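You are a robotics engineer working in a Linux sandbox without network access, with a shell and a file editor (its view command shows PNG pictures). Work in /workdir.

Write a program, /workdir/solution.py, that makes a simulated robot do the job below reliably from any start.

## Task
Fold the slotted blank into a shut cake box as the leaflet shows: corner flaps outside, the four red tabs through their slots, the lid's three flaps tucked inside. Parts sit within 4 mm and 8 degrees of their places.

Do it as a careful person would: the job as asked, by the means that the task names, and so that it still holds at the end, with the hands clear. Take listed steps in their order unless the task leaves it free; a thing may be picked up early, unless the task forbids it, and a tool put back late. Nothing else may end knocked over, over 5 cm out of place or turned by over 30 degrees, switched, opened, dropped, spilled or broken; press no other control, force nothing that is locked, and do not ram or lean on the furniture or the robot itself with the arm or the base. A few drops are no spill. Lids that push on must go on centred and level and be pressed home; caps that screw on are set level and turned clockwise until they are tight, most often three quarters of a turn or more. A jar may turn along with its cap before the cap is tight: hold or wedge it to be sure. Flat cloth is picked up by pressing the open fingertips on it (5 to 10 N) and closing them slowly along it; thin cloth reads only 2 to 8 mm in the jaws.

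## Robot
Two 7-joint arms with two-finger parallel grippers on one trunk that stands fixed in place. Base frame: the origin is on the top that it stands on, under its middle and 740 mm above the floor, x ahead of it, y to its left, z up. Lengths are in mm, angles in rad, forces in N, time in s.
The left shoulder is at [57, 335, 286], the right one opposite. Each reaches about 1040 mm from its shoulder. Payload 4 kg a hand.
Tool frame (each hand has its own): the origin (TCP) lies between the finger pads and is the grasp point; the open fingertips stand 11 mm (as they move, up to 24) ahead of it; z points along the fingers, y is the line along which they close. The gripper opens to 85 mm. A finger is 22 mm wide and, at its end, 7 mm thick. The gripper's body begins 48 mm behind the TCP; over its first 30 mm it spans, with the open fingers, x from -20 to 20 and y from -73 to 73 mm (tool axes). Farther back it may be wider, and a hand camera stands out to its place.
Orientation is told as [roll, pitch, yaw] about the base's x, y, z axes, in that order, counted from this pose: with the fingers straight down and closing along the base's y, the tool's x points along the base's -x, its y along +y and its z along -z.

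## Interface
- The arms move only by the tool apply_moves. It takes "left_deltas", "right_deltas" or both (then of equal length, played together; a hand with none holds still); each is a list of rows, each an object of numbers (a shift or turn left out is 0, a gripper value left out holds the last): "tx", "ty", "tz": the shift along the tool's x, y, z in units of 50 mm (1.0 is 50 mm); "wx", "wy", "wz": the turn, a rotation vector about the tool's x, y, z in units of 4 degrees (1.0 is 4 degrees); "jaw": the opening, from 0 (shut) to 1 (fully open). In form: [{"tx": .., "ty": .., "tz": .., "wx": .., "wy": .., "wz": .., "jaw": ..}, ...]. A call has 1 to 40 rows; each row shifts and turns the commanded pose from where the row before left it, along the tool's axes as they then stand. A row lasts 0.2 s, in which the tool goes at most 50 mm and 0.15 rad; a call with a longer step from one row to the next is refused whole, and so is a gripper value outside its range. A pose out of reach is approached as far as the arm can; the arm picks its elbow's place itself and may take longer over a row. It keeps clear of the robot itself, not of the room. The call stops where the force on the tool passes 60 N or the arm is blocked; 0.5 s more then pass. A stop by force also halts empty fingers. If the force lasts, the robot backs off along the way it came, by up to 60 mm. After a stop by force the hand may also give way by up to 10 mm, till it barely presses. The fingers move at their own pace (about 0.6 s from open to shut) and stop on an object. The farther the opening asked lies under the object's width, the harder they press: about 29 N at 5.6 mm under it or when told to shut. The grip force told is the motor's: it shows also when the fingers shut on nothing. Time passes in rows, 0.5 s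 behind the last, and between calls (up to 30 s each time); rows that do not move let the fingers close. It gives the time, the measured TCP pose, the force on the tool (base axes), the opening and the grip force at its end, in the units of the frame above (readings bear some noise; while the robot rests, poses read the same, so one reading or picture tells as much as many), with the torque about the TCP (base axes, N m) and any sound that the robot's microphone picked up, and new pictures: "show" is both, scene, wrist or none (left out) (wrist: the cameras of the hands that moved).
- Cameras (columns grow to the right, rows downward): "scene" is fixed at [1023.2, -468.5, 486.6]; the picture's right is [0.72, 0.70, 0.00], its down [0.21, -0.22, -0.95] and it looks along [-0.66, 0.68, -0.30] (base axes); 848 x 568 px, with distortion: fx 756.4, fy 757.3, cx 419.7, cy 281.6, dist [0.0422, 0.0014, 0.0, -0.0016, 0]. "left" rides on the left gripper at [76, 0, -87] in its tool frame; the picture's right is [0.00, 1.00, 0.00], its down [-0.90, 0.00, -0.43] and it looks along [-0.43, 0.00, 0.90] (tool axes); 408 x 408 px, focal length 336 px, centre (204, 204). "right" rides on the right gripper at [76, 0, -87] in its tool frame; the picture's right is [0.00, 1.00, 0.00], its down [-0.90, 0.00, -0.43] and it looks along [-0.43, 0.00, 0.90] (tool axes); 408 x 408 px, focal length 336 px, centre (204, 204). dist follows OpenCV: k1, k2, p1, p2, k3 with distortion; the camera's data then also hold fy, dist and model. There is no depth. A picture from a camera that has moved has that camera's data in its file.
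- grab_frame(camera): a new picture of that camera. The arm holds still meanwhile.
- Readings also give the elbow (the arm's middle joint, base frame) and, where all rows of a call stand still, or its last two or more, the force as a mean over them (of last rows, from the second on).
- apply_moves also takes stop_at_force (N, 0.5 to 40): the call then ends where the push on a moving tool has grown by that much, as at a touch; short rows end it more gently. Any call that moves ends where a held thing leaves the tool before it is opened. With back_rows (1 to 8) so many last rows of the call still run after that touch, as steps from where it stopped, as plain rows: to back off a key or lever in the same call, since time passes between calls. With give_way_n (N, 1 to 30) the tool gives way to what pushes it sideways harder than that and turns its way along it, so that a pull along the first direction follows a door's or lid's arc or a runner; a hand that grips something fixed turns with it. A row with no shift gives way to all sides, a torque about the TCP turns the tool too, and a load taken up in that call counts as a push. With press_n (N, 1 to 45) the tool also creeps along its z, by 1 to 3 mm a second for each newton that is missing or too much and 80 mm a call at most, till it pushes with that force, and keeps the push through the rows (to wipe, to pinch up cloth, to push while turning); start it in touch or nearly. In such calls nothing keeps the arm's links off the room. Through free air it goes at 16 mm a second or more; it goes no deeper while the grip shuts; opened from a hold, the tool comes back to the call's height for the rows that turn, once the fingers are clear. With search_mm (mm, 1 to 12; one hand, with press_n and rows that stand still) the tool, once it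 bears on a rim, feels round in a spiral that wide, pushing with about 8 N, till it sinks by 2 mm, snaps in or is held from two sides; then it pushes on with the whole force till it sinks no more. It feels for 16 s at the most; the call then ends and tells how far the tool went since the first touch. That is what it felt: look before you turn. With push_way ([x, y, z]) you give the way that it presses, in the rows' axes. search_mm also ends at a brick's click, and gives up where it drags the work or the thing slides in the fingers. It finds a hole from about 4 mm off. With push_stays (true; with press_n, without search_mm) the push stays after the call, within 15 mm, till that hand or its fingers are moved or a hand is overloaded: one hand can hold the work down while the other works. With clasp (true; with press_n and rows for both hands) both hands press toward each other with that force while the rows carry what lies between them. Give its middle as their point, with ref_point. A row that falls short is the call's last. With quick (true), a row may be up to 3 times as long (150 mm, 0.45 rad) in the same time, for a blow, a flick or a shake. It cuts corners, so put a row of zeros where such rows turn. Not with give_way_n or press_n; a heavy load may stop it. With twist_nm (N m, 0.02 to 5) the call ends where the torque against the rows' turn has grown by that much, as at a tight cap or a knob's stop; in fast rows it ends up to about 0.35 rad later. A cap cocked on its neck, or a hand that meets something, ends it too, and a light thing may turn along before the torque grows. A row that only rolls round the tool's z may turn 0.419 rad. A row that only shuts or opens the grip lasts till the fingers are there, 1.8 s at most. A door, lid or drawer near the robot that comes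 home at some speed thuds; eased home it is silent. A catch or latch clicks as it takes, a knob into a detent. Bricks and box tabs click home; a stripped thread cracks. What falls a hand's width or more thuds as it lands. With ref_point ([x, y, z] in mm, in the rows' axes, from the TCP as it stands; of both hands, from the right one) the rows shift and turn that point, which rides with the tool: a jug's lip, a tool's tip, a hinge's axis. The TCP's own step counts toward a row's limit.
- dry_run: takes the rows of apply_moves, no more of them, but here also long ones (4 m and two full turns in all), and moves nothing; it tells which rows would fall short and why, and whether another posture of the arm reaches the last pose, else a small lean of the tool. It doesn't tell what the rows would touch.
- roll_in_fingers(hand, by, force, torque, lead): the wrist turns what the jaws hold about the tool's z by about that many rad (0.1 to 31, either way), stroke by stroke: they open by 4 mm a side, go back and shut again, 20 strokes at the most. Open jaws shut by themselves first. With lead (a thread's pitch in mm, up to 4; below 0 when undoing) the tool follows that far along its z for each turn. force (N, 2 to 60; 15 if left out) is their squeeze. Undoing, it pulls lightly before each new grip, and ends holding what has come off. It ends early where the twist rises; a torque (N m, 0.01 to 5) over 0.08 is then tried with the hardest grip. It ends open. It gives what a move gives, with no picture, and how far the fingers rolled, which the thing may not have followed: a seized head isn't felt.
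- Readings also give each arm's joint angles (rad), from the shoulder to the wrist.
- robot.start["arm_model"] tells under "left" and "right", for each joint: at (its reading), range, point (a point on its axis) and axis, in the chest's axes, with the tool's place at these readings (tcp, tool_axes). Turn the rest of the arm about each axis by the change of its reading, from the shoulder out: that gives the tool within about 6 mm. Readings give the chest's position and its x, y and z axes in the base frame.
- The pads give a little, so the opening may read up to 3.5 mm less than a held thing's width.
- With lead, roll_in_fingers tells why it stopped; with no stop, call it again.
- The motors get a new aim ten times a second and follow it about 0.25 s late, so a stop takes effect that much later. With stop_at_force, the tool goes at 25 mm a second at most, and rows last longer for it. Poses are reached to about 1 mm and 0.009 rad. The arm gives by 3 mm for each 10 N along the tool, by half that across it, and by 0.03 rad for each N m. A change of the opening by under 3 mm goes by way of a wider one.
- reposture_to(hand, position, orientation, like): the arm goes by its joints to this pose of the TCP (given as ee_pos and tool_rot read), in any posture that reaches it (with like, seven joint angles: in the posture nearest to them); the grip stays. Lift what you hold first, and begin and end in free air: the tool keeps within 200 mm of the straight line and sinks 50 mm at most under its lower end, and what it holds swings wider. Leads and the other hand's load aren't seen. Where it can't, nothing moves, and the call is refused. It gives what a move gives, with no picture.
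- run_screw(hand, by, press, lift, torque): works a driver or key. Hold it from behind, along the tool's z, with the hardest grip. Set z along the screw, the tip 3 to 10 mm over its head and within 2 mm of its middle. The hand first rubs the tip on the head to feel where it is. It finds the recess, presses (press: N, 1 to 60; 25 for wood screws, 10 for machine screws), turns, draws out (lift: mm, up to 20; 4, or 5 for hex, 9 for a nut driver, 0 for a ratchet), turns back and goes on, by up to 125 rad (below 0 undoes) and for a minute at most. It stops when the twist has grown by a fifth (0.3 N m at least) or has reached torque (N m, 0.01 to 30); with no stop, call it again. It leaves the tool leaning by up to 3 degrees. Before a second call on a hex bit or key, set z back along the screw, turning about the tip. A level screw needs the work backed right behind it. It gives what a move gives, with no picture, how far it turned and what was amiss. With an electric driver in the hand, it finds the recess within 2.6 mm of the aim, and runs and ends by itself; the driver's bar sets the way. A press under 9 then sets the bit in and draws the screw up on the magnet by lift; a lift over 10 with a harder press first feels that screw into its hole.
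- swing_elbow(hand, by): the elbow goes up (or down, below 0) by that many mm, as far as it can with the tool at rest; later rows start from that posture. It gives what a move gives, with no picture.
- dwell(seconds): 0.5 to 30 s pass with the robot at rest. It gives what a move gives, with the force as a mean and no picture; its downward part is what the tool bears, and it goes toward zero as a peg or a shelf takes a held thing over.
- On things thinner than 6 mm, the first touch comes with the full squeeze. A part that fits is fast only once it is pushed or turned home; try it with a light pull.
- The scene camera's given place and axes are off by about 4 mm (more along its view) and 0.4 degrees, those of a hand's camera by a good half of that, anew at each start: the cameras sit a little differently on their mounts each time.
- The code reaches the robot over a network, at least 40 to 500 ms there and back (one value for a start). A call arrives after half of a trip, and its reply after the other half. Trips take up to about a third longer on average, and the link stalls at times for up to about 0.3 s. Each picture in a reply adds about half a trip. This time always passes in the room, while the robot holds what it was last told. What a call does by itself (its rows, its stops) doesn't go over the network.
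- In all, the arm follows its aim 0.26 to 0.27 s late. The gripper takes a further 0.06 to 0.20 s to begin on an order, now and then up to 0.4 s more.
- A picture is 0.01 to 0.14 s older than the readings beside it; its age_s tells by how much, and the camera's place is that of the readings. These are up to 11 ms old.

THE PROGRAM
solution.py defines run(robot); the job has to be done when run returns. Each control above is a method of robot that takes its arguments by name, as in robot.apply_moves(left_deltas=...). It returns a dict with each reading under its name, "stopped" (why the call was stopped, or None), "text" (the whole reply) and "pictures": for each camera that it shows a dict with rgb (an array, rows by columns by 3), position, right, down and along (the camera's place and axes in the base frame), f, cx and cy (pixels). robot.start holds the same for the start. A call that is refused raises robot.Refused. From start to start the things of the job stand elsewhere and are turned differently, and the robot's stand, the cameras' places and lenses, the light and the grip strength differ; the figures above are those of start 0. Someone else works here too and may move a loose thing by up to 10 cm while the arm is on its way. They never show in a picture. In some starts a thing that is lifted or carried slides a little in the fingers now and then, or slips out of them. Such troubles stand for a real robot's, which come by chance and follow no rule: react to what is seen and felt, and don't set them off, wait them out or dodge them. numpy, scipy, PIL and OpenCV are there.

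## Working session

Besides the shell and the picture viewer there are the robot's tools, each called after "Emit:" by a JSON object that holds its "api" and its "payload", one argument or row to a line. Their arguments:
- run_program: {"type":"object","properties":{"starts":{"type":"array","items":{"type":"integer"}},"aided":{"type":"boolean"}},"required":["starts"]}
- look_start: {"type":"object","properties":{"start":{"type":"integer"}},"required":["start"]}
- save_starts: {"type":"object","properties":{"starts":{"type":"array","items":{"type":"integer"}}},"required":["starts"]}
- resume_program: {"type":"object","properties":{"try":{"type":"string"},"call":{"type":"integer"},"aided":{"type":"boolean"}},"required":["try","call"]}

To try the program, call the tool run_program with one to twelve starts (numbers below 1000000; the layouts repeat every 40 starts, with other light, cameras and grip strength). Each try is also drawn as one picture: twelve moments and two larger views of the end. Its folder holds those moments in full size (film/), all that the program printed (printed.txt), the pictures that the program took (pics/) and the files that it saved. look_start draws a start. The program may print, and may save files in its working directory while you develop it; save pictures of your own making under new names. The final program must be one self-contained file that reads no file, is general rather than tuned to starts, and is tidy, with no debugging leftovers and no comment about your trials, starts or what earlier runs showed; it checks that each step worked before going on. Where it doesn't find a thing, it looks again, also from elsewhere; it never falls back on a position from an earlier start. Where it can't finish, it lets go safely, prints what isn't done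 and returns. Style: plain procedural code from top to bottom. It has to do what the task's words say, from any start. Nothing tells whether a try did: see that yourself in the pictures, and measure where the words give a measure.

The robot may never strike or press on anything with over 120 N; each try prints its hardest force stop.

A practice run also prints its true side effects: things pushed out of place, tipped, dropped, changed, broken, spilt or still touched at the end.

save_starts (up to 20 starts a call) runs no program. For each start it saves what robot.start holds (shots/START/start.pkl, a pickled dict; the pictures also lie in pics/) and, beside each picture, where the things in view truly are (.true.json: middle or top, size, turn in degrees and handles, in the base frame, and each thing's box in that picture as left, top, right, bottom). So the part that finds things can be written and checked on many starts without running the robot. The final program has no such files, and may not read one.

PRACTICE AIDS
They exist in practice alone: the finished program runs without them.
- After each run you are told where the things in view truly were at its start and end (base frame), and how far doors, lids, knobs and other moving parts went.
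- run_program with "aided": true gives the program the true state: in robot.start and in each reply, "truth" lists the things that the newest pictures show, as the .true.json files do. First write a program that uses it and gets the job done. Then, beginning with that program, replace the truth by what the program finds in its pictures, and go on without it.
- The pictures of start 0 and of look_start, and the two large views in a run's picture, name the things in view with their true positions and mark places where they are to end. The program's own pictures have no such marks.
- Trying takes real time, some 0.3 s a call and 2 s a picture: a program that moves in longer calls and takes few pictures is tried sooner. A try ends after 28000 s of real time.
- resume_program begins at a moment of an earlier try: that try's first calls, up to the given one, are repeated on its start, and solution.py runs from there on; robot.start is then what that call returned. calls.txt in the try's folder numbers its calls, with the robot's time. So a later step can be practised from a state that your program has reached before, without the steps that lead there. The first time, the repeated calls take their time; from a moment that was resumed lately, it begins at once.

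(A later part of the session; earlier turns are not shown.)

```bash
cd /workdir; ls; wc -l src/*; cat src/a_geo.py src/b_arm.py src/c_room.py
```

```text
mk.sh
pics
runs
shots
solution.py
src
start0
work
  130 src/a_geo.py
  130 src/b_arm.py
   45 src/c_room.py
  139 src/d_move.py
   12 src/dev_room.py
  174 src/e_ways.py
   85 src/f_jobs.py
   88 src/g_plan.py
   15 src/t_plan.py
  818 total
"""Folds the slotted blank into a shut cake box, following the leaflet.

Lengths are in mm and card angles in degrees. Poses are 4 x 4 matrices. The blank's own
frame lies on the table under the middle of its base, x to the right and y toward the lid.
"""
import itertools

import cv2
import numpy as np
from scipy import ndimage
from scipy.spatial.transform import Rotation

X, Y, Z = np.eye(3)
HANDS = ('left', 'right')
OTHER = {'left': 'right', 'right': 'left'}
SIDES = {'left': -1, 'right': 1}


# ---------------------------------------------------------------- geometry

def unit(v):
    v = np.asarray(v, float)
    return v / np.maximum(np.linalg.norm(v, axis=-1, keepdims=True), 1e-12)


def turn(axis, degrees):
    return Rotation.from_rotvec(np.radians(degrees) * unit(axis)).as_matrix()


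def pose(position, axes=np.eye(3)):
    matrix = np.eye(4)
    matrix[:3, :3], matrix[:3, 3] = axes, position
    return matrix


def moved(matrix, points):
    return np.asarray(points, float) @ np.swapaxes(matrix[..., :3, :3], -1, -2) + matrix[..., None, :3, 3]


def on_table(place):
    """The pose of a place (x, y, yaw in degrees) on the table."""
    return pose([place[0], place[1], 0], turn(Z, place[2]))


def axes_from(z, x):
    z = unit(z)
    x = unit(x - z * (x @ z))
    return np.column_stack([x, np.cross(z, x), z])


def wrap(degrees):
    return (degrees + 180) % 360 - 180


def apart(a, b):
    """Distance in mm and angle in rad between two poses."""
    cosine = (np.trace(a[:3, :3].T @ b[:3, :3]) - 1) / 2
    return np.linalg.norm(a[:3, 3] - b[:3, 3]), np.arccos(np.clip(cosine, -1, 1))


def between(a, b, mm, rad):
    """Evenly spaced poses after a, up to and including b."""
    distance, angle = apart(a, b)
    count = int(max(1, np.ceil(distance / mm), np.ceil(angle / rad)))
    shares = np.arange(1, count + 1)[:, None] / count
    spin = Rotation.from_matrix(a[:3, :3].T @ b[:3, :3]).as_rotvec()
    poses = np.tile(np.eye(4), (count, 1, 1))
    poses[:, :3, :3] = a[:3, :3] @ Rotation.from_rotvec(shares * spin).as_matrix()
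    poses[:, :3, 3] = a[:3, 3] + shares * (b[:3, 3] - a[:3, 3])
    return list(poses)


# ---------------------------------------------------------------- the blank

# Each panel: its parent, the start of its crease there, the directions along and out from
# the crease, and its outline in those two directions.
PANELS = {'base': (None, (0, 0), (1, 0), (0, 1), [(-69, -61), (69, -61), (69, 61), (-69, 61)])}
PANELS['front wall'] = ('base', (0, -61), (1, 0), (0, -1), [(-71, 0), (71, 0), (71, 66), (-71, 66)])
PANELS['back wall'] = ('base', (0, 61), (1, 0), (0, 1), [(-71, 0), (71, 0), (71, 67), (-71, 67)])
PANELS['lid'] = ('back wall', (0, 67), (1, 0), (0, 1), [(-66.6, 0), (66.6, 0), (66.6, 120), (-66.6, 120)])
PANELS['tuck flap'] = ('lid', (0, 120), (1, 0), (0, 1), [(-66, 0), (66, 0), (66, 11), (58, 19), (-58, 19), (-66, 11)])
for side, sign in SIDES.items():
    PANELS[f'{side} wall'] = ('base', (69 * sign, 0), (0, 1), (sign, 0), [(-60, 0), (60, 0), (60, 66.3), (-60, 66.3)])
    PANELS[f'{side} dust flap'] = ('lid', (66.6 * sign, 0), (0, 1), (sign, 0), [(2, 0), (116, 0), (62, 60)])
    for end in ('front', 'back'):
        PANELS[f'{end} {side} corner flap'] = (f'{end} wall', (71 * sign, 0), (0, 1), (sign, 0),
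                                               [(2, 0), (65.3, 0), (64.3, 17.5), (42, 30), (4.3, 30)])
        PANELS[f'{end} {side} tab'] = (f'{end} {side} corner flap', (0, 30), (1, 0), (0, 1),
                                       [(10.2, 0), (29.2, 0), (29.3, 5), (25.5, 11), (14.2, 11), (10.2, 5)])

# A shape gives every crease's angle, and how far the tray is tipped on to its back wall.
FLAT = {'tipped': 0, 'front wall': 12, 'back wall': 0, 'lid': 0, 'tuck flap': 16}
for side in SIDES:
    FLAT.update({f'{side} wall': 14, f'{side} dust flap': 14})
    for end in ('front', 'back'):
        FLAT.update({f'{end} {side} corner flap': 10, f'{end} {side} tab': 16})


def panel_frames(shape):
    """Each panel's frame: x along its crease, y out from it, z out of its inner face."""
    frames = {'base': pose([0, 61, 1], turn(X, -shape['tipped'])) @ pose([0, -61, 0])}
    for name, (parent, start, along, out, _) in PANELS.items():
        if parent:
            cosine, sine = np.cos(np.radians(shape[name])), np.sin(np.radians(shape[name]))
            frames[name] = frames[parent] @ np.array([[along[0], out[0] * cosine, -out[0] * sine, start[0]],
                                                      [along[1], out[1] * cosine, -out[1] * sine, start[1]],
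                                                      [0, sine, cosine, 0], [0, 0, 0, 1]])
    return frames


def outline_dots(outline, step):
    """Points round an outline and on a coarser grid inside it."""
    corners = np.array(outline, float)
    dots = [np.linspace(a, b, int(np.linalg.norm(b - a) / step) + 1, endpoint=False)
            for a, b in zip(corners, np.roll(corners, -1, 0))]
    low, high = corners.min(0), corners.max(0)
    for dot in itertools.product(*[np.arange(low[i] + 2 * step, high[i] - step, 2 * step) for i in (0, 1)]):
        if cv2.pointPolygonTest(corners.astype('f4'), dot, False) > 0:
            dots.append([dot])
    return np.pad(np.vstack(dots), ((0, 0), (0, 1)))


DOTS = {name: outline_dots(panel[4], 8) for name, panel in PANELS.items()}


def card_dots(shape, names=tuple(PANELS)):
    frames = panel_frames(shape)
    return np.vstack([moved(frames[name], DOTS[name]) for name in names])


# ---------------------------------------------------------------- the arms

SHOULDER = {'left': np.array([60, 330, 285.7]), 'right': np.array([60, -330, 285.7])}
JOINT_SIGN = {'left': np.array([-1, 1, 1, 1, 1, 1, 1]), 'right': np.array([1, 1, -1, 1, -1, 1, -1])}
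UPPER_ARM, FOREARM, WRIST_TO_TCP = 420.8, 314.4, 309.5
JOINT_LOW = np.array([-3.054, -2.199, -3.054, 0.035, -3.054, -2.042, -3.054])
JOINT_HIGH = np.array([3.054, 2.199, 3.054, 2.531, 3.054, 2.042, 3.054])
JOINT_SPARE = np.array([0.1, 0.1, 0.1, 0.035, 0.12, 0.08, 0.12])
TOOL_DOWN = np.diag([-1.0, 1.0, -1.0])
FULLY_OPEN = 85.0

# Balls that cover a hand with shut fingers: x, y, z from the TCP, radius, and the share of
# the opening by which each moves outward.
HAND_BALLS = np.array([
    (0, 1, 13, 12, .5), (0, -1, 13, 12, -.5), (0, 6, -6, 17, .5), (0, -6, -6, 17, -.5),
    (0, 16, -30, 23, .45), (0, -16, -30, 23, -.45), (0, 38, -62, 26, .12), (0, -38, -62, 26, -.12),
    (0, 0, -85, 40, 0), (-30, 0, -98, 30, 0), (80, 0, -98, 31, 0), (52, 0, -128, 22, 0), (0, 0, -135, 44, 0),
    (52, 24, -178, 28, 0), (52, -24, -178, 28, 0), (0, 0, -185, 46, 0), (0, 0, -240, 47, 0), (0, 0, -305, 56, 0)])
FINGER_BALLS = 8
ARM_RADIUS = 50
RADII = np.r_[HAND_BALLS[:, 3], [ARM_RADIUS] * 8]


def fingertips_ahead(opening):
    return float(np.interp(opening, [0, 20, 42, 64, 85], [24, 23.9, 22.2, 17.8, 10.7]))


def tool_at(tip, axes, opening=0):
    """The tool pose that has the middle of its fingertips at this point."""
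    return pose(tip - axes[:, 2] * fingertips_ahead(opening), axes)


def drawn_back(tool, mm):
    return tool @ pose([0, 0, -mm])


def finger_corners(axes, opening=0):
    """The corners of both fingertips, from their middle; the first four are the +y finger's."""
    return np.array([(x, finger * (opening / 2 + y), 0)
                     for finger in (1, -1) for y in (0, 7) for x in (-11, 11)]) @ axes.T


def hand_balls(tools, opening):
    centres = HAND_BALLS[:, :3] + np.outer(HAND_BALLS[:, 4] * opening, Y)
    centres[:6, 2] += fingertips_ahead(opening) - 24
    return moved(tools, centres)


def arm_balls(hand, tools, elbows, opening):
    """Centres of the balls that cover the hand, the forearm and the upper arm."""
    wrists = tools[..., :3, 3] - WRIST_TO_TCP * tools[..., :3, 2]
    forearm = [elbows + share * (wrists - elbows) for share in (0.8, 0.6, 0.4, 0.2, 0)]
    upper = [elbows + share * (SHOULDER[hand] - elbows) for share in (0.18, 0.36, 0.54)]
    return np.concatenate([hand_balls(tools, opening), np.stack(forearm + upper, -2)], -2)


def gap_between(balls, others):
    """The least gap between two sets of balls (whole arms or only hands)."""
    square = ((balls ** 2).sum(-1)[..., :, None] + (others ** 2).sum(-1)[..., None, :]
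              - 2 * balls @ np.swapaxes(others, -1, -2))
    radii = RADII[:balls.shape[-2], None] + RADII[:others.shape[-2]]
    return (np.sqrt(np.maximum(square, 0)) - radii).min((-1, -2))


def gap_to_dots(tools, opening, dots, fingers=True):
    """The least gap between each tool pose's hand and some points, with or without its fingers."""
    local = (dots - tools[..., None, :3, 3]) @ tools[..., :3, :3]
    x, y = np.abs(local[..., 0]), np.abs(local[..., 1]) - opening / 2
    back = fingertips_ahead(opening) - local[..., 2]
    links = np.minimum(0.8 * (back - 8), 63 - 0.38 * opening)
    gap = np.maximum.reduce([x - 20, 0.8 * (y - links), 40 - back, back - 115, np.minimum(6 - y, 66 - back)])
    if fingers:
        gap = np.minimum(gap, np.maximum.reduce([x - 11, -y, 0.85 * (y - 7 - 0.6 * np.maximum(back - 4, 0)),
                                                 -back, back - 46]))
    for ball in HAND_BALLS[FINGER_BALLS:FINGER_BALLS + 5]:
        gap = np.minimum(gap, np.linalg.norm(local - ball[:3], axis=-1) - ball[3])
    return gap.min(-1)


def zyz_angles(axes):
    return (np.arctan2(axes[..., 1, 2], axes[..., 0, 2]), np.arccos(np.clip(axes[..., 2, 2], -1, 1)),
            np.arctan2(axes[..., 2, 1], -axes[..., 2, 0]))


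def elbow_up(hand, tools):
    """Joint angles and elbow places for tool poses, with the elbow at its highest."""
    wrists = tools[..., :3, 3] - WRIST_TO_TCP * tools[..., :3, 2]
    span = np.linalg.norm(wrists - SHOULDER[hand], axis=-1)
    ahead = unit(wrists - SHOULDER[hand])
    up = unit(Z - ahead * ahead[..., 2:])
    rise = np.arccos(np.clip((UPPER_ARM ** 2 + span ** 2 - FOREARM ** 2) / (2 * UPPER_ARM * span), -1, 1))[..., None]
    bend = np.arccos(np.clip((span ** 2 - UPPER_ARM ** 2 - FOREARM ** 2) / (2 * UPPER_ARM * FOREARM), -1, 1))
    upper, across = ahead * np.cos(rise) + up * np.sin(rise), np.cross(up, ahead)
    elbows = SHOULDER[hand] + UPPER_ARM * upper
    fore = unit(wrists - elbows)
    q1 = np.arctan2(ahead[..., 1], ahead[..., 0])
    q2 = np.arctan2(upper[..., 0] * np.cos(q1) + upper[..., 1] * np.sin(q1), upper[..., 2])
    q5, q6, q7 = zyz_angles(np.stack([np.cross(across, fore), across, fore], -2) @ (tools[..., :3, :3] * [-1, -1, 1]))
    flip = np.abs(q5) > 2.0
    q5, q6, q7 = q5 - flip * np.pi * np.sign(q5), np.where(flip, -q6, q6), q7 - flip * np.pi * np.sign(q7)
    return np.stack([q1, q2, 0 * q1, bend, q5, q6, q7], -1) * JOINT_SIGN[hand], elbows


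def forward(hand, joints):
    """The tool pose, the elbow and the Jacobian (m and rad) at these joint angles."""
    frame, point, axes, points = np.eye(3), SHOULDER[hand], [], []
    for index, angle in enumerate(joints * JOINT_SIGN[hand]):
        point = point + frame[:, 2] * {3: UPPER_ARM, 4: FOREARM}.get(index, 0)
        c, s = np.cos(angle), np.sin(angle)
        axes.append(frame[:, 1 if index % 2 else 2] * JOINT_SIGN[hand][index])
        points.append(point)
        frame = frame @ ([[c, 0, s], [0, 1, 0], [-s, 0, c]] if index % 2 else [[c, -s, 0], [s, c, 0], [0, 0, 1]])
    tcp = point + WRIST_TO_TCP * frame[:, 2]
    jacobian = np.hstack([np.cross(axes, tcp - points) / 1000, axes]).T
    return pose(tcp, frame * [-1, -1, 1]), points[3], jacobian


def joint_step(hand, joints, goal):
    """The smallest change of the joints that brings the tool to a pose close by."""
    tool, _, jacobian = forward(hand, joints)
    spin = goal[:3, :3] @ tool[:3, :3].T
    error = np.r_[(goal[:3, 3] - tool[:3, 3]) / 1000, (spin - spin.T)[[2, 0, 1], [1, 2, 0]] / 2]
    return joints + jacobian.T @ np.linalg.solve(jacobian @ jacobian.T + 1e-6 * np.eye(6), error)


def joint_room(joints):
    """How far the joints are from their stops: under 0 is too near, 1 is ample."""
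    return (np.minimum(joints - JOINT_LOW, JOINT_HIGH - joints) / JOINT_SPARE - 1).min(-1) / 1.5


# ---------------------------------------------------------------- the room

CELL = 10.0
GRID_LOW, GRID_SIZE = np.array([-350.0, -750.0, 0.0]), np.array([106, 151, 80])
GRID = GRID_LOW + CELL * np.stack(np.indices(GRID_SIZE, dtype='f4'), -1)
ROOM = {}


def gap_to_stand(points):
    """Distance to the robot's mast, its foot and the two arm bases."""
    x, y, z = points[..., 0], points[..., 1], points[..., 2]
    foot = np.maximum(np.hypot(x, y) - 55, z - 75)
    plate = np.maximum.reduce([np.abs(x + 20) - 92, np.abs(y) - 32, np.abs(z - 85) - 35])
    pole = np.hypot(x + 0.27 * np.maximum(z - 110, 0), y) - 22
    bases = np.maximum(np.hypot(x - 60, np.abs(y) - 330) - 48, z - 335)
    return np.minimum.reduce([foot, plate, pole, bases])


def set_room(filled, table):
    """Keeps distance maps for the cells that things fill and for the table's top."""
    ROOM['things'] = (ndimage.distance_transform_edt(~filled) * CELL - CELL / 2).astype('f4')
    ROOM['all'] = np.minimum(ROOM['things'], gap_to_stand(GRID)).astype('f4')
    ROOM['table'] = (ndimage.distance_transform_edt(table) - ndimage.distance_transform_edt(~table))[..., None] * CELL


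def room_map(name, points):
    cells = np.clip(np.rint((points - GRID_LOW) / CELL).astype(int), 0, np.array(ROOM[name].shape) - 1)
    return ROOM[name][cells[..., 0], cells[..., 1], cells[..., 2]]


def air_room(balls):
    """How free an arm's balls are of the room: under 0 is too near, 1 is ample."""
    gaps = room_map('all', balls) - RADII
    gaps[..., FINGER_BALLS:] = np.minimum(gaps[..., FINGER_BALLS:], balls[..., FINGER_BALLS:, 2] - RADII[FINGER_BALLS:])
    return (gaps.min(-1) - 4) / 25


def card_room(dots, rests, grounds):
    """How free the card is of other things, and how well the table bears it, at these poses."""
    dots = moved(grounds, dots)
    return np.minimum.reduce([(room_map('things', dots).min(-1) - 4) / 20,
                              (room_map('table', moved(grounds, rests)).min(-1) - 4) / 15,
                              1 + np.clip(gap_to_stand(dots).min(-1) - 10, -60, 0) / 80])
```

```bash
cd /workdir; cat src/d_move.py src/e_ways.py
```

```text
# ---------------------------------------------------------------- moving

FAST, STEADY, SLOW = 45.0, 12.0, 4.0
ARM = {hand: {} for hand in HANDS}
BOX = {'place': None, 'shape': dict(FLAT)}
PARK = {hand: pose([310, -250 * SIDES[hand], 340], turn(Z, 180 + 18 * SIDES[hand]) @ TOOL_DOWN) for hand in HANDS}


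def take_readings(reply):
    for hand in HANDS:
        axes = Rotation.from_euler('xyz', reply[f'{hand}_tool_rot']).as_matrix() @ TOOL_DOWN
        ARM[hand].update(measured=pose(reply[f'{hand}_ee_pos'], axes), joints=np.array(reply[f'{hand}_joint angles']),
                         elbow=np.array(reply[f'{hand}_elbow']), force=np.array(reply[f'{hand}_wrist_force']),
                         gap=reply[f'{hand}_opening'])
    return reply


def standing_balls(hand):
    return arm_balls(hand, ARM[hand]['measured'], ARM[hand]['elbow'], ARM[hand]['opening'])


def play(robot, hand, path, **options):
    """Runs a path of (tool pose, opening, mm a row) steps and returns what the robot said."""
    arm, rows, said = ARM[hand], [], ''
    for goal, opening, pace in path:
        for tool in between(arm['tool'], goal, pace, min(0.14, pace / 90)):
            step = np.linalg.inv(arm['tool']) @ tool
            values = np.r_[step[:3, 3] / 50, Rotation.from_matrix(step[:3, :3]).as_rotvec(degrees=True) / 4]
            rows.append(dict(zip(('tx', 'ty', 'tz', 'wx', 'wy', 'wz'), values.tolist())))
            if opening != arm['opening']:
                rows[-1]['jaw'] = opening / FULLY_OPEN
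            arm.update(tool=tool, opening=opening)
    for first in range(0, len(rows), 40):
        reply = take_readings(robot.apply_moves(**{f'{hand}_deltas': rows[first:first + 40]}, **options))
        said += reply['text']
        if reply['stopped'] or 'out of reach' in reply['text']:
            arm.update(tool=arm['measured'], opening=arm['gap'])
            raise RuntimeError(f"the {hand} hand was stopped: {reply['stopped'] or 'out of reach'}")
    return said


def trace(hand, joints, start, path, other=None, dots=None):
    """Follows a path as the arm would. Returns the least room on the way, and the last joint angles."""
    tools, elbows, rooms = [start], [forward(hand, joints)[1]], []
    for goal, _, _ in path:
        for tool in between(tools[-1], goal, 22, 0.09):
            before, joints = joints, joint_step(hand, joint_step(hand, joints, tool), tool)
            rooms.append(joint_room(joints))
            if np.abs(joints - before).max() > 0.6 or rooms[-1] < min(0, joint_room(before)):
                return -1, joints
            tools.append(tool)
            elbows.append(forward(hand, joints)[1])
    opening = max(step[1] for step in path)
    balls = arm_balls(hand, np.array(tools), np.array(elbows), opening)
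    rooms = np.minimum(np.r_[1, np.maximum(rooms, 0.01)], air_room(balls))
    if other is not None:
        rooms = np.minimum(rooms, (gap_between(balls, other) - 2) / 20)
    if dots is not None:
        rooms = np.minimum(rooms, (gap_to_dots(np.array(tools), opening, dots) - 6) / 15)
    # An arm that starts somewhere tight may leave, as long as it gets no tighter.
    tight = np.argmax(rooms > 0) if rooms[-1] > 0 else 0
    return (rooms[tight:].min() if rooms[:tight + 1].min() > rooms[0] - 0.2 else -1), joints


def lean_and_roll(tool):
    """Splits a tool's axes into a lean from the vertical (a rotation vector) and a roll in degrees."""
    axis = np.cross(Z, -tool[:3, 2])
    lean = unit(axis) * np.arctan2(np.linalg.norm(axis), -tool[2, 2])
    upright = Rotation.from_rotvec(-lean).as_matrix() @ tool[:3, :3] @ TOOL_DOWN
    return lean, np.degrees(np.arctan2(upright[1, 0], upright[0, 0]))


def routes(start, goal, opening):
    """Paths through the air between two poses, the shorter ones first."""
    (lean0, roll0), (lean1, roll1) = lean_and_roll(start), lean_and_roll(goal)
    short = wrap(roll1 - roll0)
    for rise, outward in ((0, 0), (70, 0), (70, 80), (160, 0), (0, 110), (160, 130), (240, 50), (100, -70)):
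        for roll in (short, short - 360 * np.sign(short)):
            path = []
            for share in np.linspace(0, 1, 9)[1:]:
                bulge = np.sin(np.pi * share) ** 0.5 if share < 1 else 0
                position = start[:3, 3] + share * (goal[:3, 3] - start[:3, 3]) + bulge * (rise * Z + outward * X)
                lean = Rotation.from_rotvec(lean0 + share * (lean1 - lean0)).as_matrix()
                path.append(pose(position, lean @ turn(Z, roll0 + share * roll) @ TOOL_DOWN))
            if not rise and not outward and apart(start, goal)[1] < 0.6 and roll == short:
                path = [goal]
            yield [(tool, opening, FAST) for tool in path]


def find_route(hand, goal, opening):
    """A clear path from where the hand is that ends in the usual posture, or None."""
    dots = None if BOX['place'] is None else moved(on_table(BOX['place']), card_dots(BOX['shape']))
    other, wanted = standing_balls(OTHER[hand]), elbow_up(hand, goal)[0]
    for path in routes(ARM[hand]['tool'], goal, opening):
        room, joints = trace(hand, ARM[hand]['joints'], ARM[hand]['tool'], path, other, dots)
        if room > 0 and abs(joints[4] + joints[6] - wanted[4] - wanted[6]) < 2 and abs(joints[4]) < 2.6:
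            return path
    return None


def raise_elbow(robot, hand):
    highest = elbow_up(hand, ARM[hand]['tool'])[1]
    if np.linalg.norm(ARM[hand]['elbow'] - highest) > 50:
        take_readings(robot.swing_elbow(hand=hand, by=float(highest[2] - ARM[hand]['elbow'][2] + 5)))


def reposture(robot, hand, tool):
    angles = Rotation.from_matrix(tool[:3, :3] @ TOOL_DOWN).as_euler('xyz')
    take_readings(robot.reposture_to(hand=hand, position=tool[:3, 3].tolist(), orientation=angles.tolist(),
                                     like=elbow_up(hand, tool)[0].tolist()))
    ARM[hand]['tool'] = tool if apart(tool, ARM[hand]['measured'])[0] < 5 else ARM[hand]['measured']


def park(robot, hand):
    """Takes a hand up and out of the way, into the usual posture."""
    if apart(ARM[hand]['tool'], PARK[hand])[0] > 1:
        path = find_route(hand, PARK[hand], ARM[hand]['opening'])
        if path is None:
            lifted = pose(max(0, PARK[hand][2, 3] - ARM[hand]['tool'][2, 3]) * Z) @ ARM[hand]['tool']
            play(robot, hand, [(lifted, ARM[hand]['opening'], FAST)])
        else:
            play(robot, hand, path)
            raise_elbow(robot, hand)
    if np.abs(ARM[hand]['joints'] - elbow_up(hand, PARK[hand])[0]).max() > 0.8 or apart(ARM[hand]['tool'], PARK[hand])[0] > 1:
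        reposture(robot, hand, PARK[hand])


def travel(robot, hand, goal, opening):
    """Takes a hand through the air to a pose, by way of its parking place if need be."""
    path = find_route(hand, goal, opening)
    if path is None:
        park(robot, hand)
        path = find_route(hand, goal, opening)
    if path is None:
        raise RuntimeError(f'no clear way for the {hand} hand')
    play(robot, hand, path)
    raise_elbow(robot, hand)


# ---------------------------------------------------------------- ways to touch the card
#
# A way is one manner of doing a stroke, in the blank's frame: its path from a pose in the air,
# and its score. A job lists the ways for the hand that works and for the hand that holds.

def make_way(path, keys, shapes, touched, cost=0.0, leave=()):
    """Scores a path by how clear its key steps stay of the card, which then has these shapes."""
    tools = np.array([path[index][0] for index in keys])
    others = [name for name in PANELS if name not in touched]
    gap = min(min(gap_to_dots(tool, path[index][1], shape_dots(shape, others)),
                  gap_to_dots(tool, path[index][1], shape_dots(shape, touched), False))
              for index, tool, shape in zip(keys, tools, shapes))
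    opening = max(step[1] for step in path)
    over_table = (hand_balls(tools, opening)[:, 4:, 2] - HAND_BALLS[4:, 3]).min()
    return {'path': path, 'leave': list(leave), 'keys': np.array([path[0][0], *tools]), 'opening': opening,
            'room': min((gap - 2.5) / 4, (over_table - 2) / 6), 'cost': cost}


KNOWN_DOTS = {}
PRESS_MM = 4.0


def shape_dots(shape, names):
    key = (tuple(shape.values()), tuple(names))
    if key not in KNOWN_DOTS:
        if len(KNOWN_DOTS) > 400:
            KNOWN_DOTS.clear()
        KNOWN_DOTS[key] = card_dots(shape, names)
    return KNOWN_DOTS[key]


def entry(tool, opening):
    """The steps that bring the fingers to a pose along their own line, from the air."""
    return [(drawn_back(tool, 100), opening, FAST), (drawn_back(tool, 22), opening, FAST), (tool, opening, 7.0)]


def leaning(out, along, back, aside, flip):
    """Tool axes with a finger's narrow side toward a crease, the wrist leaning back from it and aside."""
    back, aside = np.radians([back, aside])
    up = (Z * np.cos(back) + out * np.sin(back)) * np.cos(aside) + along * np.sin(aside)
    return axes_from(-up, flip * (out * np.cos(back) - Z * np.sin(back)))


def pushing(axes, lead, frame, at, length, depth, squeeze):
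    """The shut hand against a panel's outer face, its tip this far past the panel's free edge."""
    along, out, inner, start = frame[:3].T
    up, corners = -axes[:, 2], finger_corners(axes)
    edge = start + at * along + length * out - inner
    if up @ inner > 0:
        tip = edge - depth * up - (11 - squeeze) * lead
    else:
        aside = up @ along
        tip = edge - depth * (aside * along + np.sqrt(1 - aside ** 2) * out) - 11 * lead
        tip -= inner * (((tip + corners - edge) @ inner).max() - squeeze)
    return tool_at(tip + up * max(0, 0.5 - (tip + corners)[:, 2].min()) / up[2], axes)


def fold_arc(shape, panel, axes, lead, at, length, goal, depths, squeeze):
    """Tool poses that carry a panel from where it is to a goal angle, with the angle at each."""
    first = shape[panel]
    angles = np.linspace(first, goal, int(abs(goal - first) / 6) + 2)
    return angles, [pushing(axes, lead, panel_frames({**shape, panel: angle})[panel], at, length,
                            np.interp(angle, [45, 85], depths), np.interp(angle, [25, 50, goal - 15, goal], squeeze))
                    for angle in angles]


def fold_ways(shape, panel, spots, length, goal, rest, depths, backs, asides=(-32, -16, 0, 16, 32),
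              squeeze=(1.5, 0, 0, 0), touched=(), linger=0):
    """Ways to fold a panel that lies on the table over to a goal angle and let it spring back to rest."""
    along, out = panel_frames({**shape, panel: 0})[panel][:3, :2].T
    ways = []
    for at, back, aside, flip in itertools.product(spots, backs, asides, (1, -1)):
        axes = leaning(out, along, back, aside, flip)
        lead = -flip * axes[:, 0]
        angles, arc = fold_arc(shape, panel, axes, lead, at, length, goal, depths, squeeze)
        pace = np.clip(length / 7, 2, 8)
        path = entry(pose(-5 * unit(lead * [1, 1, 0])) @ arc[0], 0) + [(arc[0], 0, 2.5)]
        path += [(tool, 0, pace) for tool in arc[1:] + [arc[-1]] * linger]
        home = [tool for angle, tool in zip(angles, arc) if angle > rest - 14][::-2][1:] or [arc[-1]]
        away = pose(-5 * lead) @ home[-1]
        path += [(tool, 0, 25.0) for tool in home] + [(away, 0, STEADY), (drawn_back(away, 100), 0, FAST)]
        keys = np.linspace(0, len(arc) - 1, 5).astype(int)
        ways.append(make_way(path, keys + 3, [{**shape, panel: angles[key]} for key in keys], [panel, *touched],
                             0.004 * (abs(back - backs[0]) + abs(aside) / 2)))
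    return ways


def tab_ways(shape, corner):
    """Ways to wipe a tab over on to its corner flap with a level sweep of the fingertips."""
    tab, flap, end = f'{corner} tab', f'{corner} corner flap', corner.split()[0]
    root = moved(panel_frames(shape)[tab], [[19.8, 0, 0]])[0]
    out, ways = np.sign(root[0]) * X, []
    for back, aside, flip in itertools.product((0, -10), (-32, -16, 0, 16, 32), (1, -1)):
        axes = leaning(out, Y, back, aside, flip)
        corners = finger_corners(axes)
        lowest = corners[np.argmin(corners[:, 2] + 0.01 * corners @ out)]
        shift = np.array([(corners @ out).min() * out[0], lowest[1] * min(1, abs(aside) / 30), lowest[2]])
        sweep = [(17, root[2] - 0.5), (-1, root[2] - 0.5), (-6, root[2] * 0.4 + 3.5), (-12, 4.0), (-1, 24)]
        tools = [tool_at(root * [1, 1, 0] + reach * out + height * Z - shift, axes) for reach, height in sweep]
        path = entry(tools[0], 0) + [(tool, 0, 3.0) for tool in tools[1:4]]
        path += [(tools[4], 0, 7.0), (drawn_back(tools[4], 90), 0, FAST)]
        ways.append(make_way(path, [2, 5], [shape] * 2, [tab, flap, f'{end} wall'], 0.004 * (abs(back) + abs(aside) / 2)))
    return ways


def wrap_ways(shape, side):
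    """Ways to stand the front wall up and roll its corner flap round with the jaws astride the corner."""
    sign, flap, opening = SIDES[side], f'front {side} corner flap', 30
    touched = ['front wall', flap, f'front {side} tab', f'{side} wall']
    upright, ways = {**shape, 'front wall': 90}, []
    for back, aside, flip in itertools.product((0, 10, 20), (0, 12, 24, 34), (1, -1)):
        axes = leaning(-Y, sign * X, back, aside, flip)
        angles, arc = fold_arc(shape, 'front wall', axes, -flip * axes[:, 0], 51 * sign, 66, 90, (7, 16), (1.5, 0, 0, 0))
        path = entry(pose(-5 * Y) @ arc[0], 0) + [(tool, 0, 2.5 if tool is arc[0] else 8.0) for tool in arc]
        raised = len(path) - 1
        for roll in (0, 0, 10, 20, 30, 38, 44, 49, 53, 53):
            rolled = turn(Z, roll * sign) @ axes
            corners = finger_corners(rolled, opening).reshape(2, 4, 3)
            on_wall, on_flap = corners if rolled[0, 1] * sign < 0 else corners[::-1]
            anchor = np.array([51 * sign, -62, 50]) - on_wall[np.argmax(on_wall @ [0.001 * sign, 1, 0.0005])]
            anchor[0] += sign * max(0, 70.5 - ((anchor + on_flap)[:, 0] * sign).min()) * (roll > 30)
            path.append((tool_at(anchor, rolled, opening), opening, 4.0))
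        wrapped = len(path) - 1
        away = pose([14 * sign, -14, 0]) @ path[-1][0]
        path += [(away, opening, STEADY), (drawn_back(away, 90), opening, FAST)]
        ways.append(make_way(path, [3, (3 + raised) // 2, raised + 1, wrapped],
                             [shape, {**shape, 'front wall': angles[(len(angles) - 1) // 2]}, upright, {**upright, flap: 90}],
                             touched, 0.004 * (abs(back) + abs(aside - 18) / 2)))
    return ways


def press_ways(shapes, panel, spots, cost=0.0):
    """Ways to hold the blank down by pressing the shut fingertips on these spots of a level panel."""
    others = np.vstack([shape_dots(shape, [name for name in PANELS if name != panel]) for shape in shapes])
    others = np.unique(others[others[:, 2] > spots[0][2] + 2].round(), axis=0)
    tilts = [(0, 0)] + list(itertools.product((18, 36), range(0, 360, 45)))
    ways = []
    for (lean, toward), roll in itertools.product(tilts, range(0, 360, 45)):
        if lean and roll % 90:
            continue
        axes = turn(Z, toward) @ turn(Y, lean) @ turn(Z, roll) @ TOOL_DOWN
        corners = finger_corners(axes)
        lowest = corners[corners[:, 2] < corners[:, 2].min() + 0.1].mean(0)
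        tools = np.array([tool_at(spot - lowest - PRESS_MM * Z, axes) for spot in spots])
        for tool, gap in zip(tools, gap_to_dots(tools, 0, np.vstack([others, -999 * Z]))):
            path = entry(pose((PRESS_MM + 2) * Z) @ tool, 0) + [(tool, 0, 3.0)]
            ways.append({'path': path, 'leave': [(path[2][0], 0, STEADY), path[0]], 'keys': np.array([path[0][0], tool]),
                         'opening': 0, 'room': (gap - 4) / 6, 'cost': cost + 0.002 * lean})
    return ways


def pinch_ways(shape, sides, tipped=None):
    """Ways to pinch a standing side wall and, if asked, to tip the tray about the back crease with it."""
    ways, opening = [], 26
    tips = [shape['tipped']] if tipped is None else np.linspace(shape['tipped'], tipped, 10)
    shapes = [{**shape, 'tipped': tip, 'back wall': max(tip, shape['back wall'])} for tip in tips]
    for side, at, lean, flip in itertools.product(sides, (-30, -5, 20, 40), range(-60, 61, 15), (1, -1)):
        wall = f'{side} wall'
        axes = turn(X, lean) @ axes_from(-Z, flip * Y)
        grip = tool_at(np.array([69 * SIDES[side], at, 66.3]) + axes[:, 2] * 27, axes)
        tools = [panel_frames(step)['base'] @ grip for step in shapes]
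        if max(tools[0][2, 2], tools[-1][2, 2]) > -0.45:
            continue
        path = entry(tools[0], opening) + [(tools[0], 0, SLOW)] * 2 + [(tool, 0, 9.0) for tool in tools[1:]]
        leave = [(tools[-1], opening, SLOW)] * 2 + [(drawn_back(tools[-1], 30), opening, STEADY),
                                                    (drawn_back(tools[-1], 100), opening, FAST)]
        keys = sorted({0, len(tools) // 2, len(tools) - 1})
        steps = path[:3] + [(tools[key], opening, SLOW) for key in keys] + leave[-1:]
        way = make_way(steps, range(3, len(steps)), [shapes[key] for key in keys] + shapes[-1:], [wall],
                       0.002 * np.degrees(np.arccos(-max(tools[0][2, 2], tools[-1][2, 2]))))
        ways.append({**way, 'path': path, 'leave': leave, 'keys': way['keys'][[0, -1, *range(1, len(keys) + 1)]]})
    return ways
```

```bash
cd /workdir; cat src/f_jobs.py src/g_plan.py src/dev_room.py src/t_plan.py
```

```text
# ---------------------------------------------------------------- the jobs

BASE_SPOTS = [(x, y, 2) for x in (-32, 0, 32) for y in (-38, 0, 38)]
BACK_SPOTS = [(x, 100, 2) for x in (-40, 0, 40)]
LID_SPOTS = [(x, y, 2) for x in (-38, 0, 38) for y in (190, 226)]
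ROOF_SPOTS = [(x, 88, 124) for x in (-45, 0, 45)]
BASE_RESTS = [(x, y, 0) for x in (-50, 50) for y in (-45, 45)]
BACK_RESTS = [(x, y, 0) for x in (-60, 60) for y in (45, 120)]
LID_RESTS = BACK_RESTS + [(x, 240, 0) for x in (-60, 60)]


def make_job(shape, changes, work, hold, rests):
    """A job with its usable ways, the card's shape after it, and the gaps between its two hands."""
    after = {**shape, **changes}
    work, hold = ([way for way in ways if way['room'] > 0] for ways in (work, hold))
    job = {'work': work, 'hold': hold, 'after': after, 'rests': np.array(rests, float),
           'dots': np.vstack([card_dots(shape), card_dots(after)])[::3]}
    if work and hold:
        holding = np.array([hand_balls(way['keys'][-1], way['path'][-1][1]) for way in hold], 'f4')
        job['pairs'] = np.array([(np.min([gap_between(holding, hand_balls(tool, way['opening']).astype('f4'))
                                          for tool in way['keys']], 0) - 4) / 20 for way in work])
    return job


def swept(shape, panel, goal):
    return [{**shape, panel: angle} for angle in np.linspace(shape[panel], goal, 5)]


def side_wall_job(shape, side):
    wall = f'{side} wall'
    work = fold_ways(shape, wall, (-38, 0, 38), 66.3, 160, 90, (9, 11), (0, 10, 20, -10))
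    shapes = swept(shape, wall, 160)
    hold = press_ways(shapes, 'base', BASE_SPOTS) + press_ways(shapes, 'back wall', BACK_SPOTS, 0.15)
    return make_job(shape, {wall: 90}, work, hold, BASE_RESTS + [(0, 100, 0)])


def tab_job(shape, corner):
    rests = BASE_RESTS + [(85 * SIDES[corner.split()[1]], -80 if 'front' in corner else 80, 0)]
    return make_job(shape, {f'{corner} tab': 87}, tab_ways(shape, corner), press_ways([shape], 'base', BASE_SPOTS), rests)


def loosen_flap_job(shape, side):
    flap = f'back {side} corner flap'
    work = fold_ways(shape, flap, (36,), 30, 100, 52, (6, 8), (0, -8, 6), touched=[f'back {side} tab', 'back wall'])
    return make_job(shape, {flap: 52}, work, press_ways([shape], 'base', BASE_SPOTS), BASE_RESTS + BACK_RESTS)


def front_corner_job(shape, side):
    changes = {'front wall': 90, f'front {side} corner flap': 88}
    hold = press_ways(swept(shape, 'front wall', 90), 'base', BASE_SPOTS)
    return make_job(shape, changes, wrap_ways(shape, side), hold, BASE_RESTS)


def back_corner_job(shape, side):
    """The tray is tipped on to its back wall, so that the table holds that wall square."""
    flap, tipped = f'back {side} corner flap', {**shape, 'tipped': 90, 'back wall': 90}
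    work = fold_ways(tipped, flap, (36,), 30, 90, 100, (10, 12), (32, 24, 42), squeeze=(0, 0, 0, 1.5), linger=2,
                     touched=[f'back {side} tab', f'{side} wall', 'back wall'])
    if shape['tipped']:
        hold, rests = press_ways([shape], 'front wall', ROOF_SPOTS), BACK_RESTS
    else:
        hold, rests = pinch_ways(shape, SIDES, 90), BACK_RESTS + [(0, -10, 0)]
    return make_job(shape, {'tipped': 90, 'back wall': 90, flap: 88}, work, hold, rests)


def lid_flap_job(shape, flap):
    if flap == 'tuck flap':
        work = fold_ways(shape, flap, (-35, 0, 35), 19, 166, 92, (5, 5), (0, -8))
    else:
        work = fold_ways(shape, flap, (62,), 60, 166, 92, (9, 14), (0, 10, 20, -10))
    shapes = swept(shape, flap, 166)
    hold = press_ways(shapes, 'lid', LID_SPOTS) + press_ways(shapes, 'front wall', ROOF_SPOTS, 0.1)
    return make_job(shape, {flap: 93}, work, hold, LID_RESTS)


def set_down_job(shape, _):
    return make_job(shape, {'tipped': 0}, [], pinch_ways(shape, SIDES, 0), BASE_RESTS + BACK_RESTS[:1] + BACK_RESTS[2:3])


STEPS = ([(side_wall_job, list(SIDES)),
          (tab_job, [f'{end} {side}' for end in ('front', 'back') for side in SIDES]),
          (loosen_flap_job, list(SIDES)), (front_corner_job, list(SIDES)), (back_corner_job, list(SIDES)),
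          (lid_flap_job, ['left dust flap', 'right dust flap', 'tuck flap']), (set_down_job, ['tray'])])


# ---------------------------------------------------------------- planning

def way_rooms(hand, ways, grounds):
    """The room that each way leaves this arm with the blank at each pose, and where its wrist is then."""
    tools = grounds[:, None, None] @ np.array([way['keys'] for way in ways])
    joints, elbows = elbow_up(hand, tools)
    rooms = joint_room(joints).min(-1)
    rooms[np.ptp(joints[..., 4] + joints[..., 6], axis=-1) > 3.5] = -1
    usable = rooms > 0
    balls = arm_balls(hand, tools[usable], elbows[usable], max(way['opening'] for way in ways))
    rooms[usable] = np.minimum(rooms[usable], air_room(balls).min(-1))
    return np.minimum(rooms, [way['room'] for way in ways]), tools[:, :, -1, :3, 3] - WRIST_TO_TCP * tools[:, :, -1, :3, 2]


def worth(rooms):
    return np.where(rooms > 0, np.sqrt(np.clip(rooms, 0, 1)) + 0.5, -1)


def score_tables(job, grounds):
    """For each pose of the blank, scores by working hand, working way and holding way."""
    work, hold = job['work'], job['hold']
    costs = np.array([way['cost'] for way in work] or [0])[:, None] + ([way['cost'] for way in hold] or [0])
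    works = {hand: way_rooms(hand, work, grounds) for hand in HANDS if work}
    holds = {hand: way_rooms(hand, hold, grounds) for hand in HANDS if hold}
    for index, card in enumerate(card_room(job['dots'], job['rests'], grounds)):
        tables = []
        for worker in HANDS:
            rooms = np.full(costs.shape, card)
            if work:
                rooms = np.minimum(rooms, works[worker][0][index][:, None])
            if hold:
                rooms = np.minimum(rooms, holds[OTHER[worker]][0][index])
            if work and hold:
                spread = works[worker][1][index][:, None] - holds[OTHER[worker]][1][index]
                uncrossed = (-SIDES[worker] * spread[..., 1] + 0.4 * np.abs(spread[..., 0]) - 60) / 80
                rooms = np.minimum.reduce([rooms, job['pairs'], uncrossed])
            tables.append(worth(rooms) - costs)
        yield np.array(tables)


def place_scores(job, places):
    """The best score that a job can have with the blank at each of these places."""
    grounds = np.array([on_table(place) for place in places])
    scores = np.full(len(places), -1.0)
    usable = np.flatnonzero(card_room(job['dots'], job['rests'], grounds) > 0) if job['work'] or job['hold'] else []
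    for first in range(0, len(usable), 40):
        chunk = usable[first:first + 40]
        scores[chunk] = [table.max() for table in score_tables(job, grounds[chunk])]
    return scores


def placed(path, ground):
    return [(ground @ tool, opening, pace) for tool, opening, pace in path]


def try_way(hand, way, ground, other=None):
    """Follows a way from the usual posture. Returns the arm's balls at its end, or None if it is too tight."""
    path = placed(way['path'], ground)
    room, joints = trace(hand, elbow_up(hand, path[0][0])[0], path[0][0], path[1:], other)
    if room <= 0 or way['leave'] and trace(hand, joints, path[-1][0], placed(way['leave'], ground))[0] <= 0:
        return None
    return arm_balls(hand, path[-1][0], forward(hand, joints)[1], path[-1][1])


def plan_job(job, place):
    """The best plan (working hand, working way, holding way, score) that survives being followed, or None."""
    if not job['work'] and not job['hold']:
        return None
    ground = on_table(place)
    scores = next(score_tables(job, ground[None]))
    for _ in range(30):
        hand, work, hold = np.unravel_index(np.argmax(scores), scores.shape)
        if scores[hand, work, hold] <= 0:
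            break
        worker = HANDS[hand]
        working, holding = (ways[index] if ways else None for ways, index in ((job['work'], work), (job['hold'], hold)))
        held = holding and try_way(OTHER[worker], holding, ground)
        if holding and held is None:
            scores[hand, :, hold] = -1
        elif working and try_way(worker, working, ground, held) is None:
            scores[hand, work] -= 0.05 if try_way(worker, working, ground) is not None else 2
            scores[hand, :, hold] -= 0.05
            scores[hand, work, hold] = -1
        else:
            return worker, working, holding, scores[hand, work, hold]
    return None


def true_room(things, table=None):
    filled = np.zeros(GRID_SIZE, bool)
    for t in things:
        if 'leaflet' in t['name']:
            L = (GRID - [t['centre'][0], t['centre'][1], 0]) @ turn(Z, t['yaw'])
            filled |= (np.abs(L[..., 0]) < 212) & (np.abs(L[..., 1]) < 100) & (L[..., 2] < np.clip((L[..., 1] + 100) * 2.4, 10, 268))
        if 't-shirt' in t['name']:
            filled |= (np.hypot(GRID[..., 0] - t['centre'][0], GRID[..., 1] - t['centre'][1]) < 115) & (GRID[..., 2] < 150)
    filled |= (np.abs(GRID[..., 1]) > 540) | (GRID[..., 0] > 580) | (GRID[..., 0] + GRID[..., 1] > 800)
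    set_room(filled, GRID[:, :, 0, 0] < (table or 600))


import sys,time,json
for f in 'a_geo b_arm c_room d_move e_ways f_jobs g_plan dev_room'.split(): exec(open(f+'.py').read())
sys.path.insert(0,'../work');from room import things
EDGE={0:300,8:390,13:300,14:200,15:250,16:300,23:300,25:300,29:300,32:300,34:300,37:300,39:300}
jobs=[];shape=dict(FLAT)
for make,args in STEPS:
    for a in args:
        t=time.time();j=make(shape,a);shape=j['after'];jobs.append((make.__name__[:8]+' '+a,j))
        print(jobs[-1][0],len(j['work']),len(j['hold']),'pairs ok %.2f'%((j['pairs']>0).mean() if 'pairs' in j else 0),'%.1fs'%(time.time()-t))
places=np.array(list(itertools.product(range(100,401,50),range(-150,151,50),range(0,360,30))),float)
for s in map(int,sys.argv[1:]):
    true_room(things(s).values(),EDGE.get(s));t=time.time()
    S=np.array([place_scores(j,places) for n,j in jobs])
    print('start',s,'%.0fs'%(time.time()-t),'feasible places per job',(S>0).sum(1),'good',(S>1.1).sum(1))
    for i in np.argsort(-(S>0.7).sum(0)-S.clip(0).mean(0))[:5]: print(places[i],' '.join('%.1f'%v if v>0 else ' - ' for v in S[:,i]))
```

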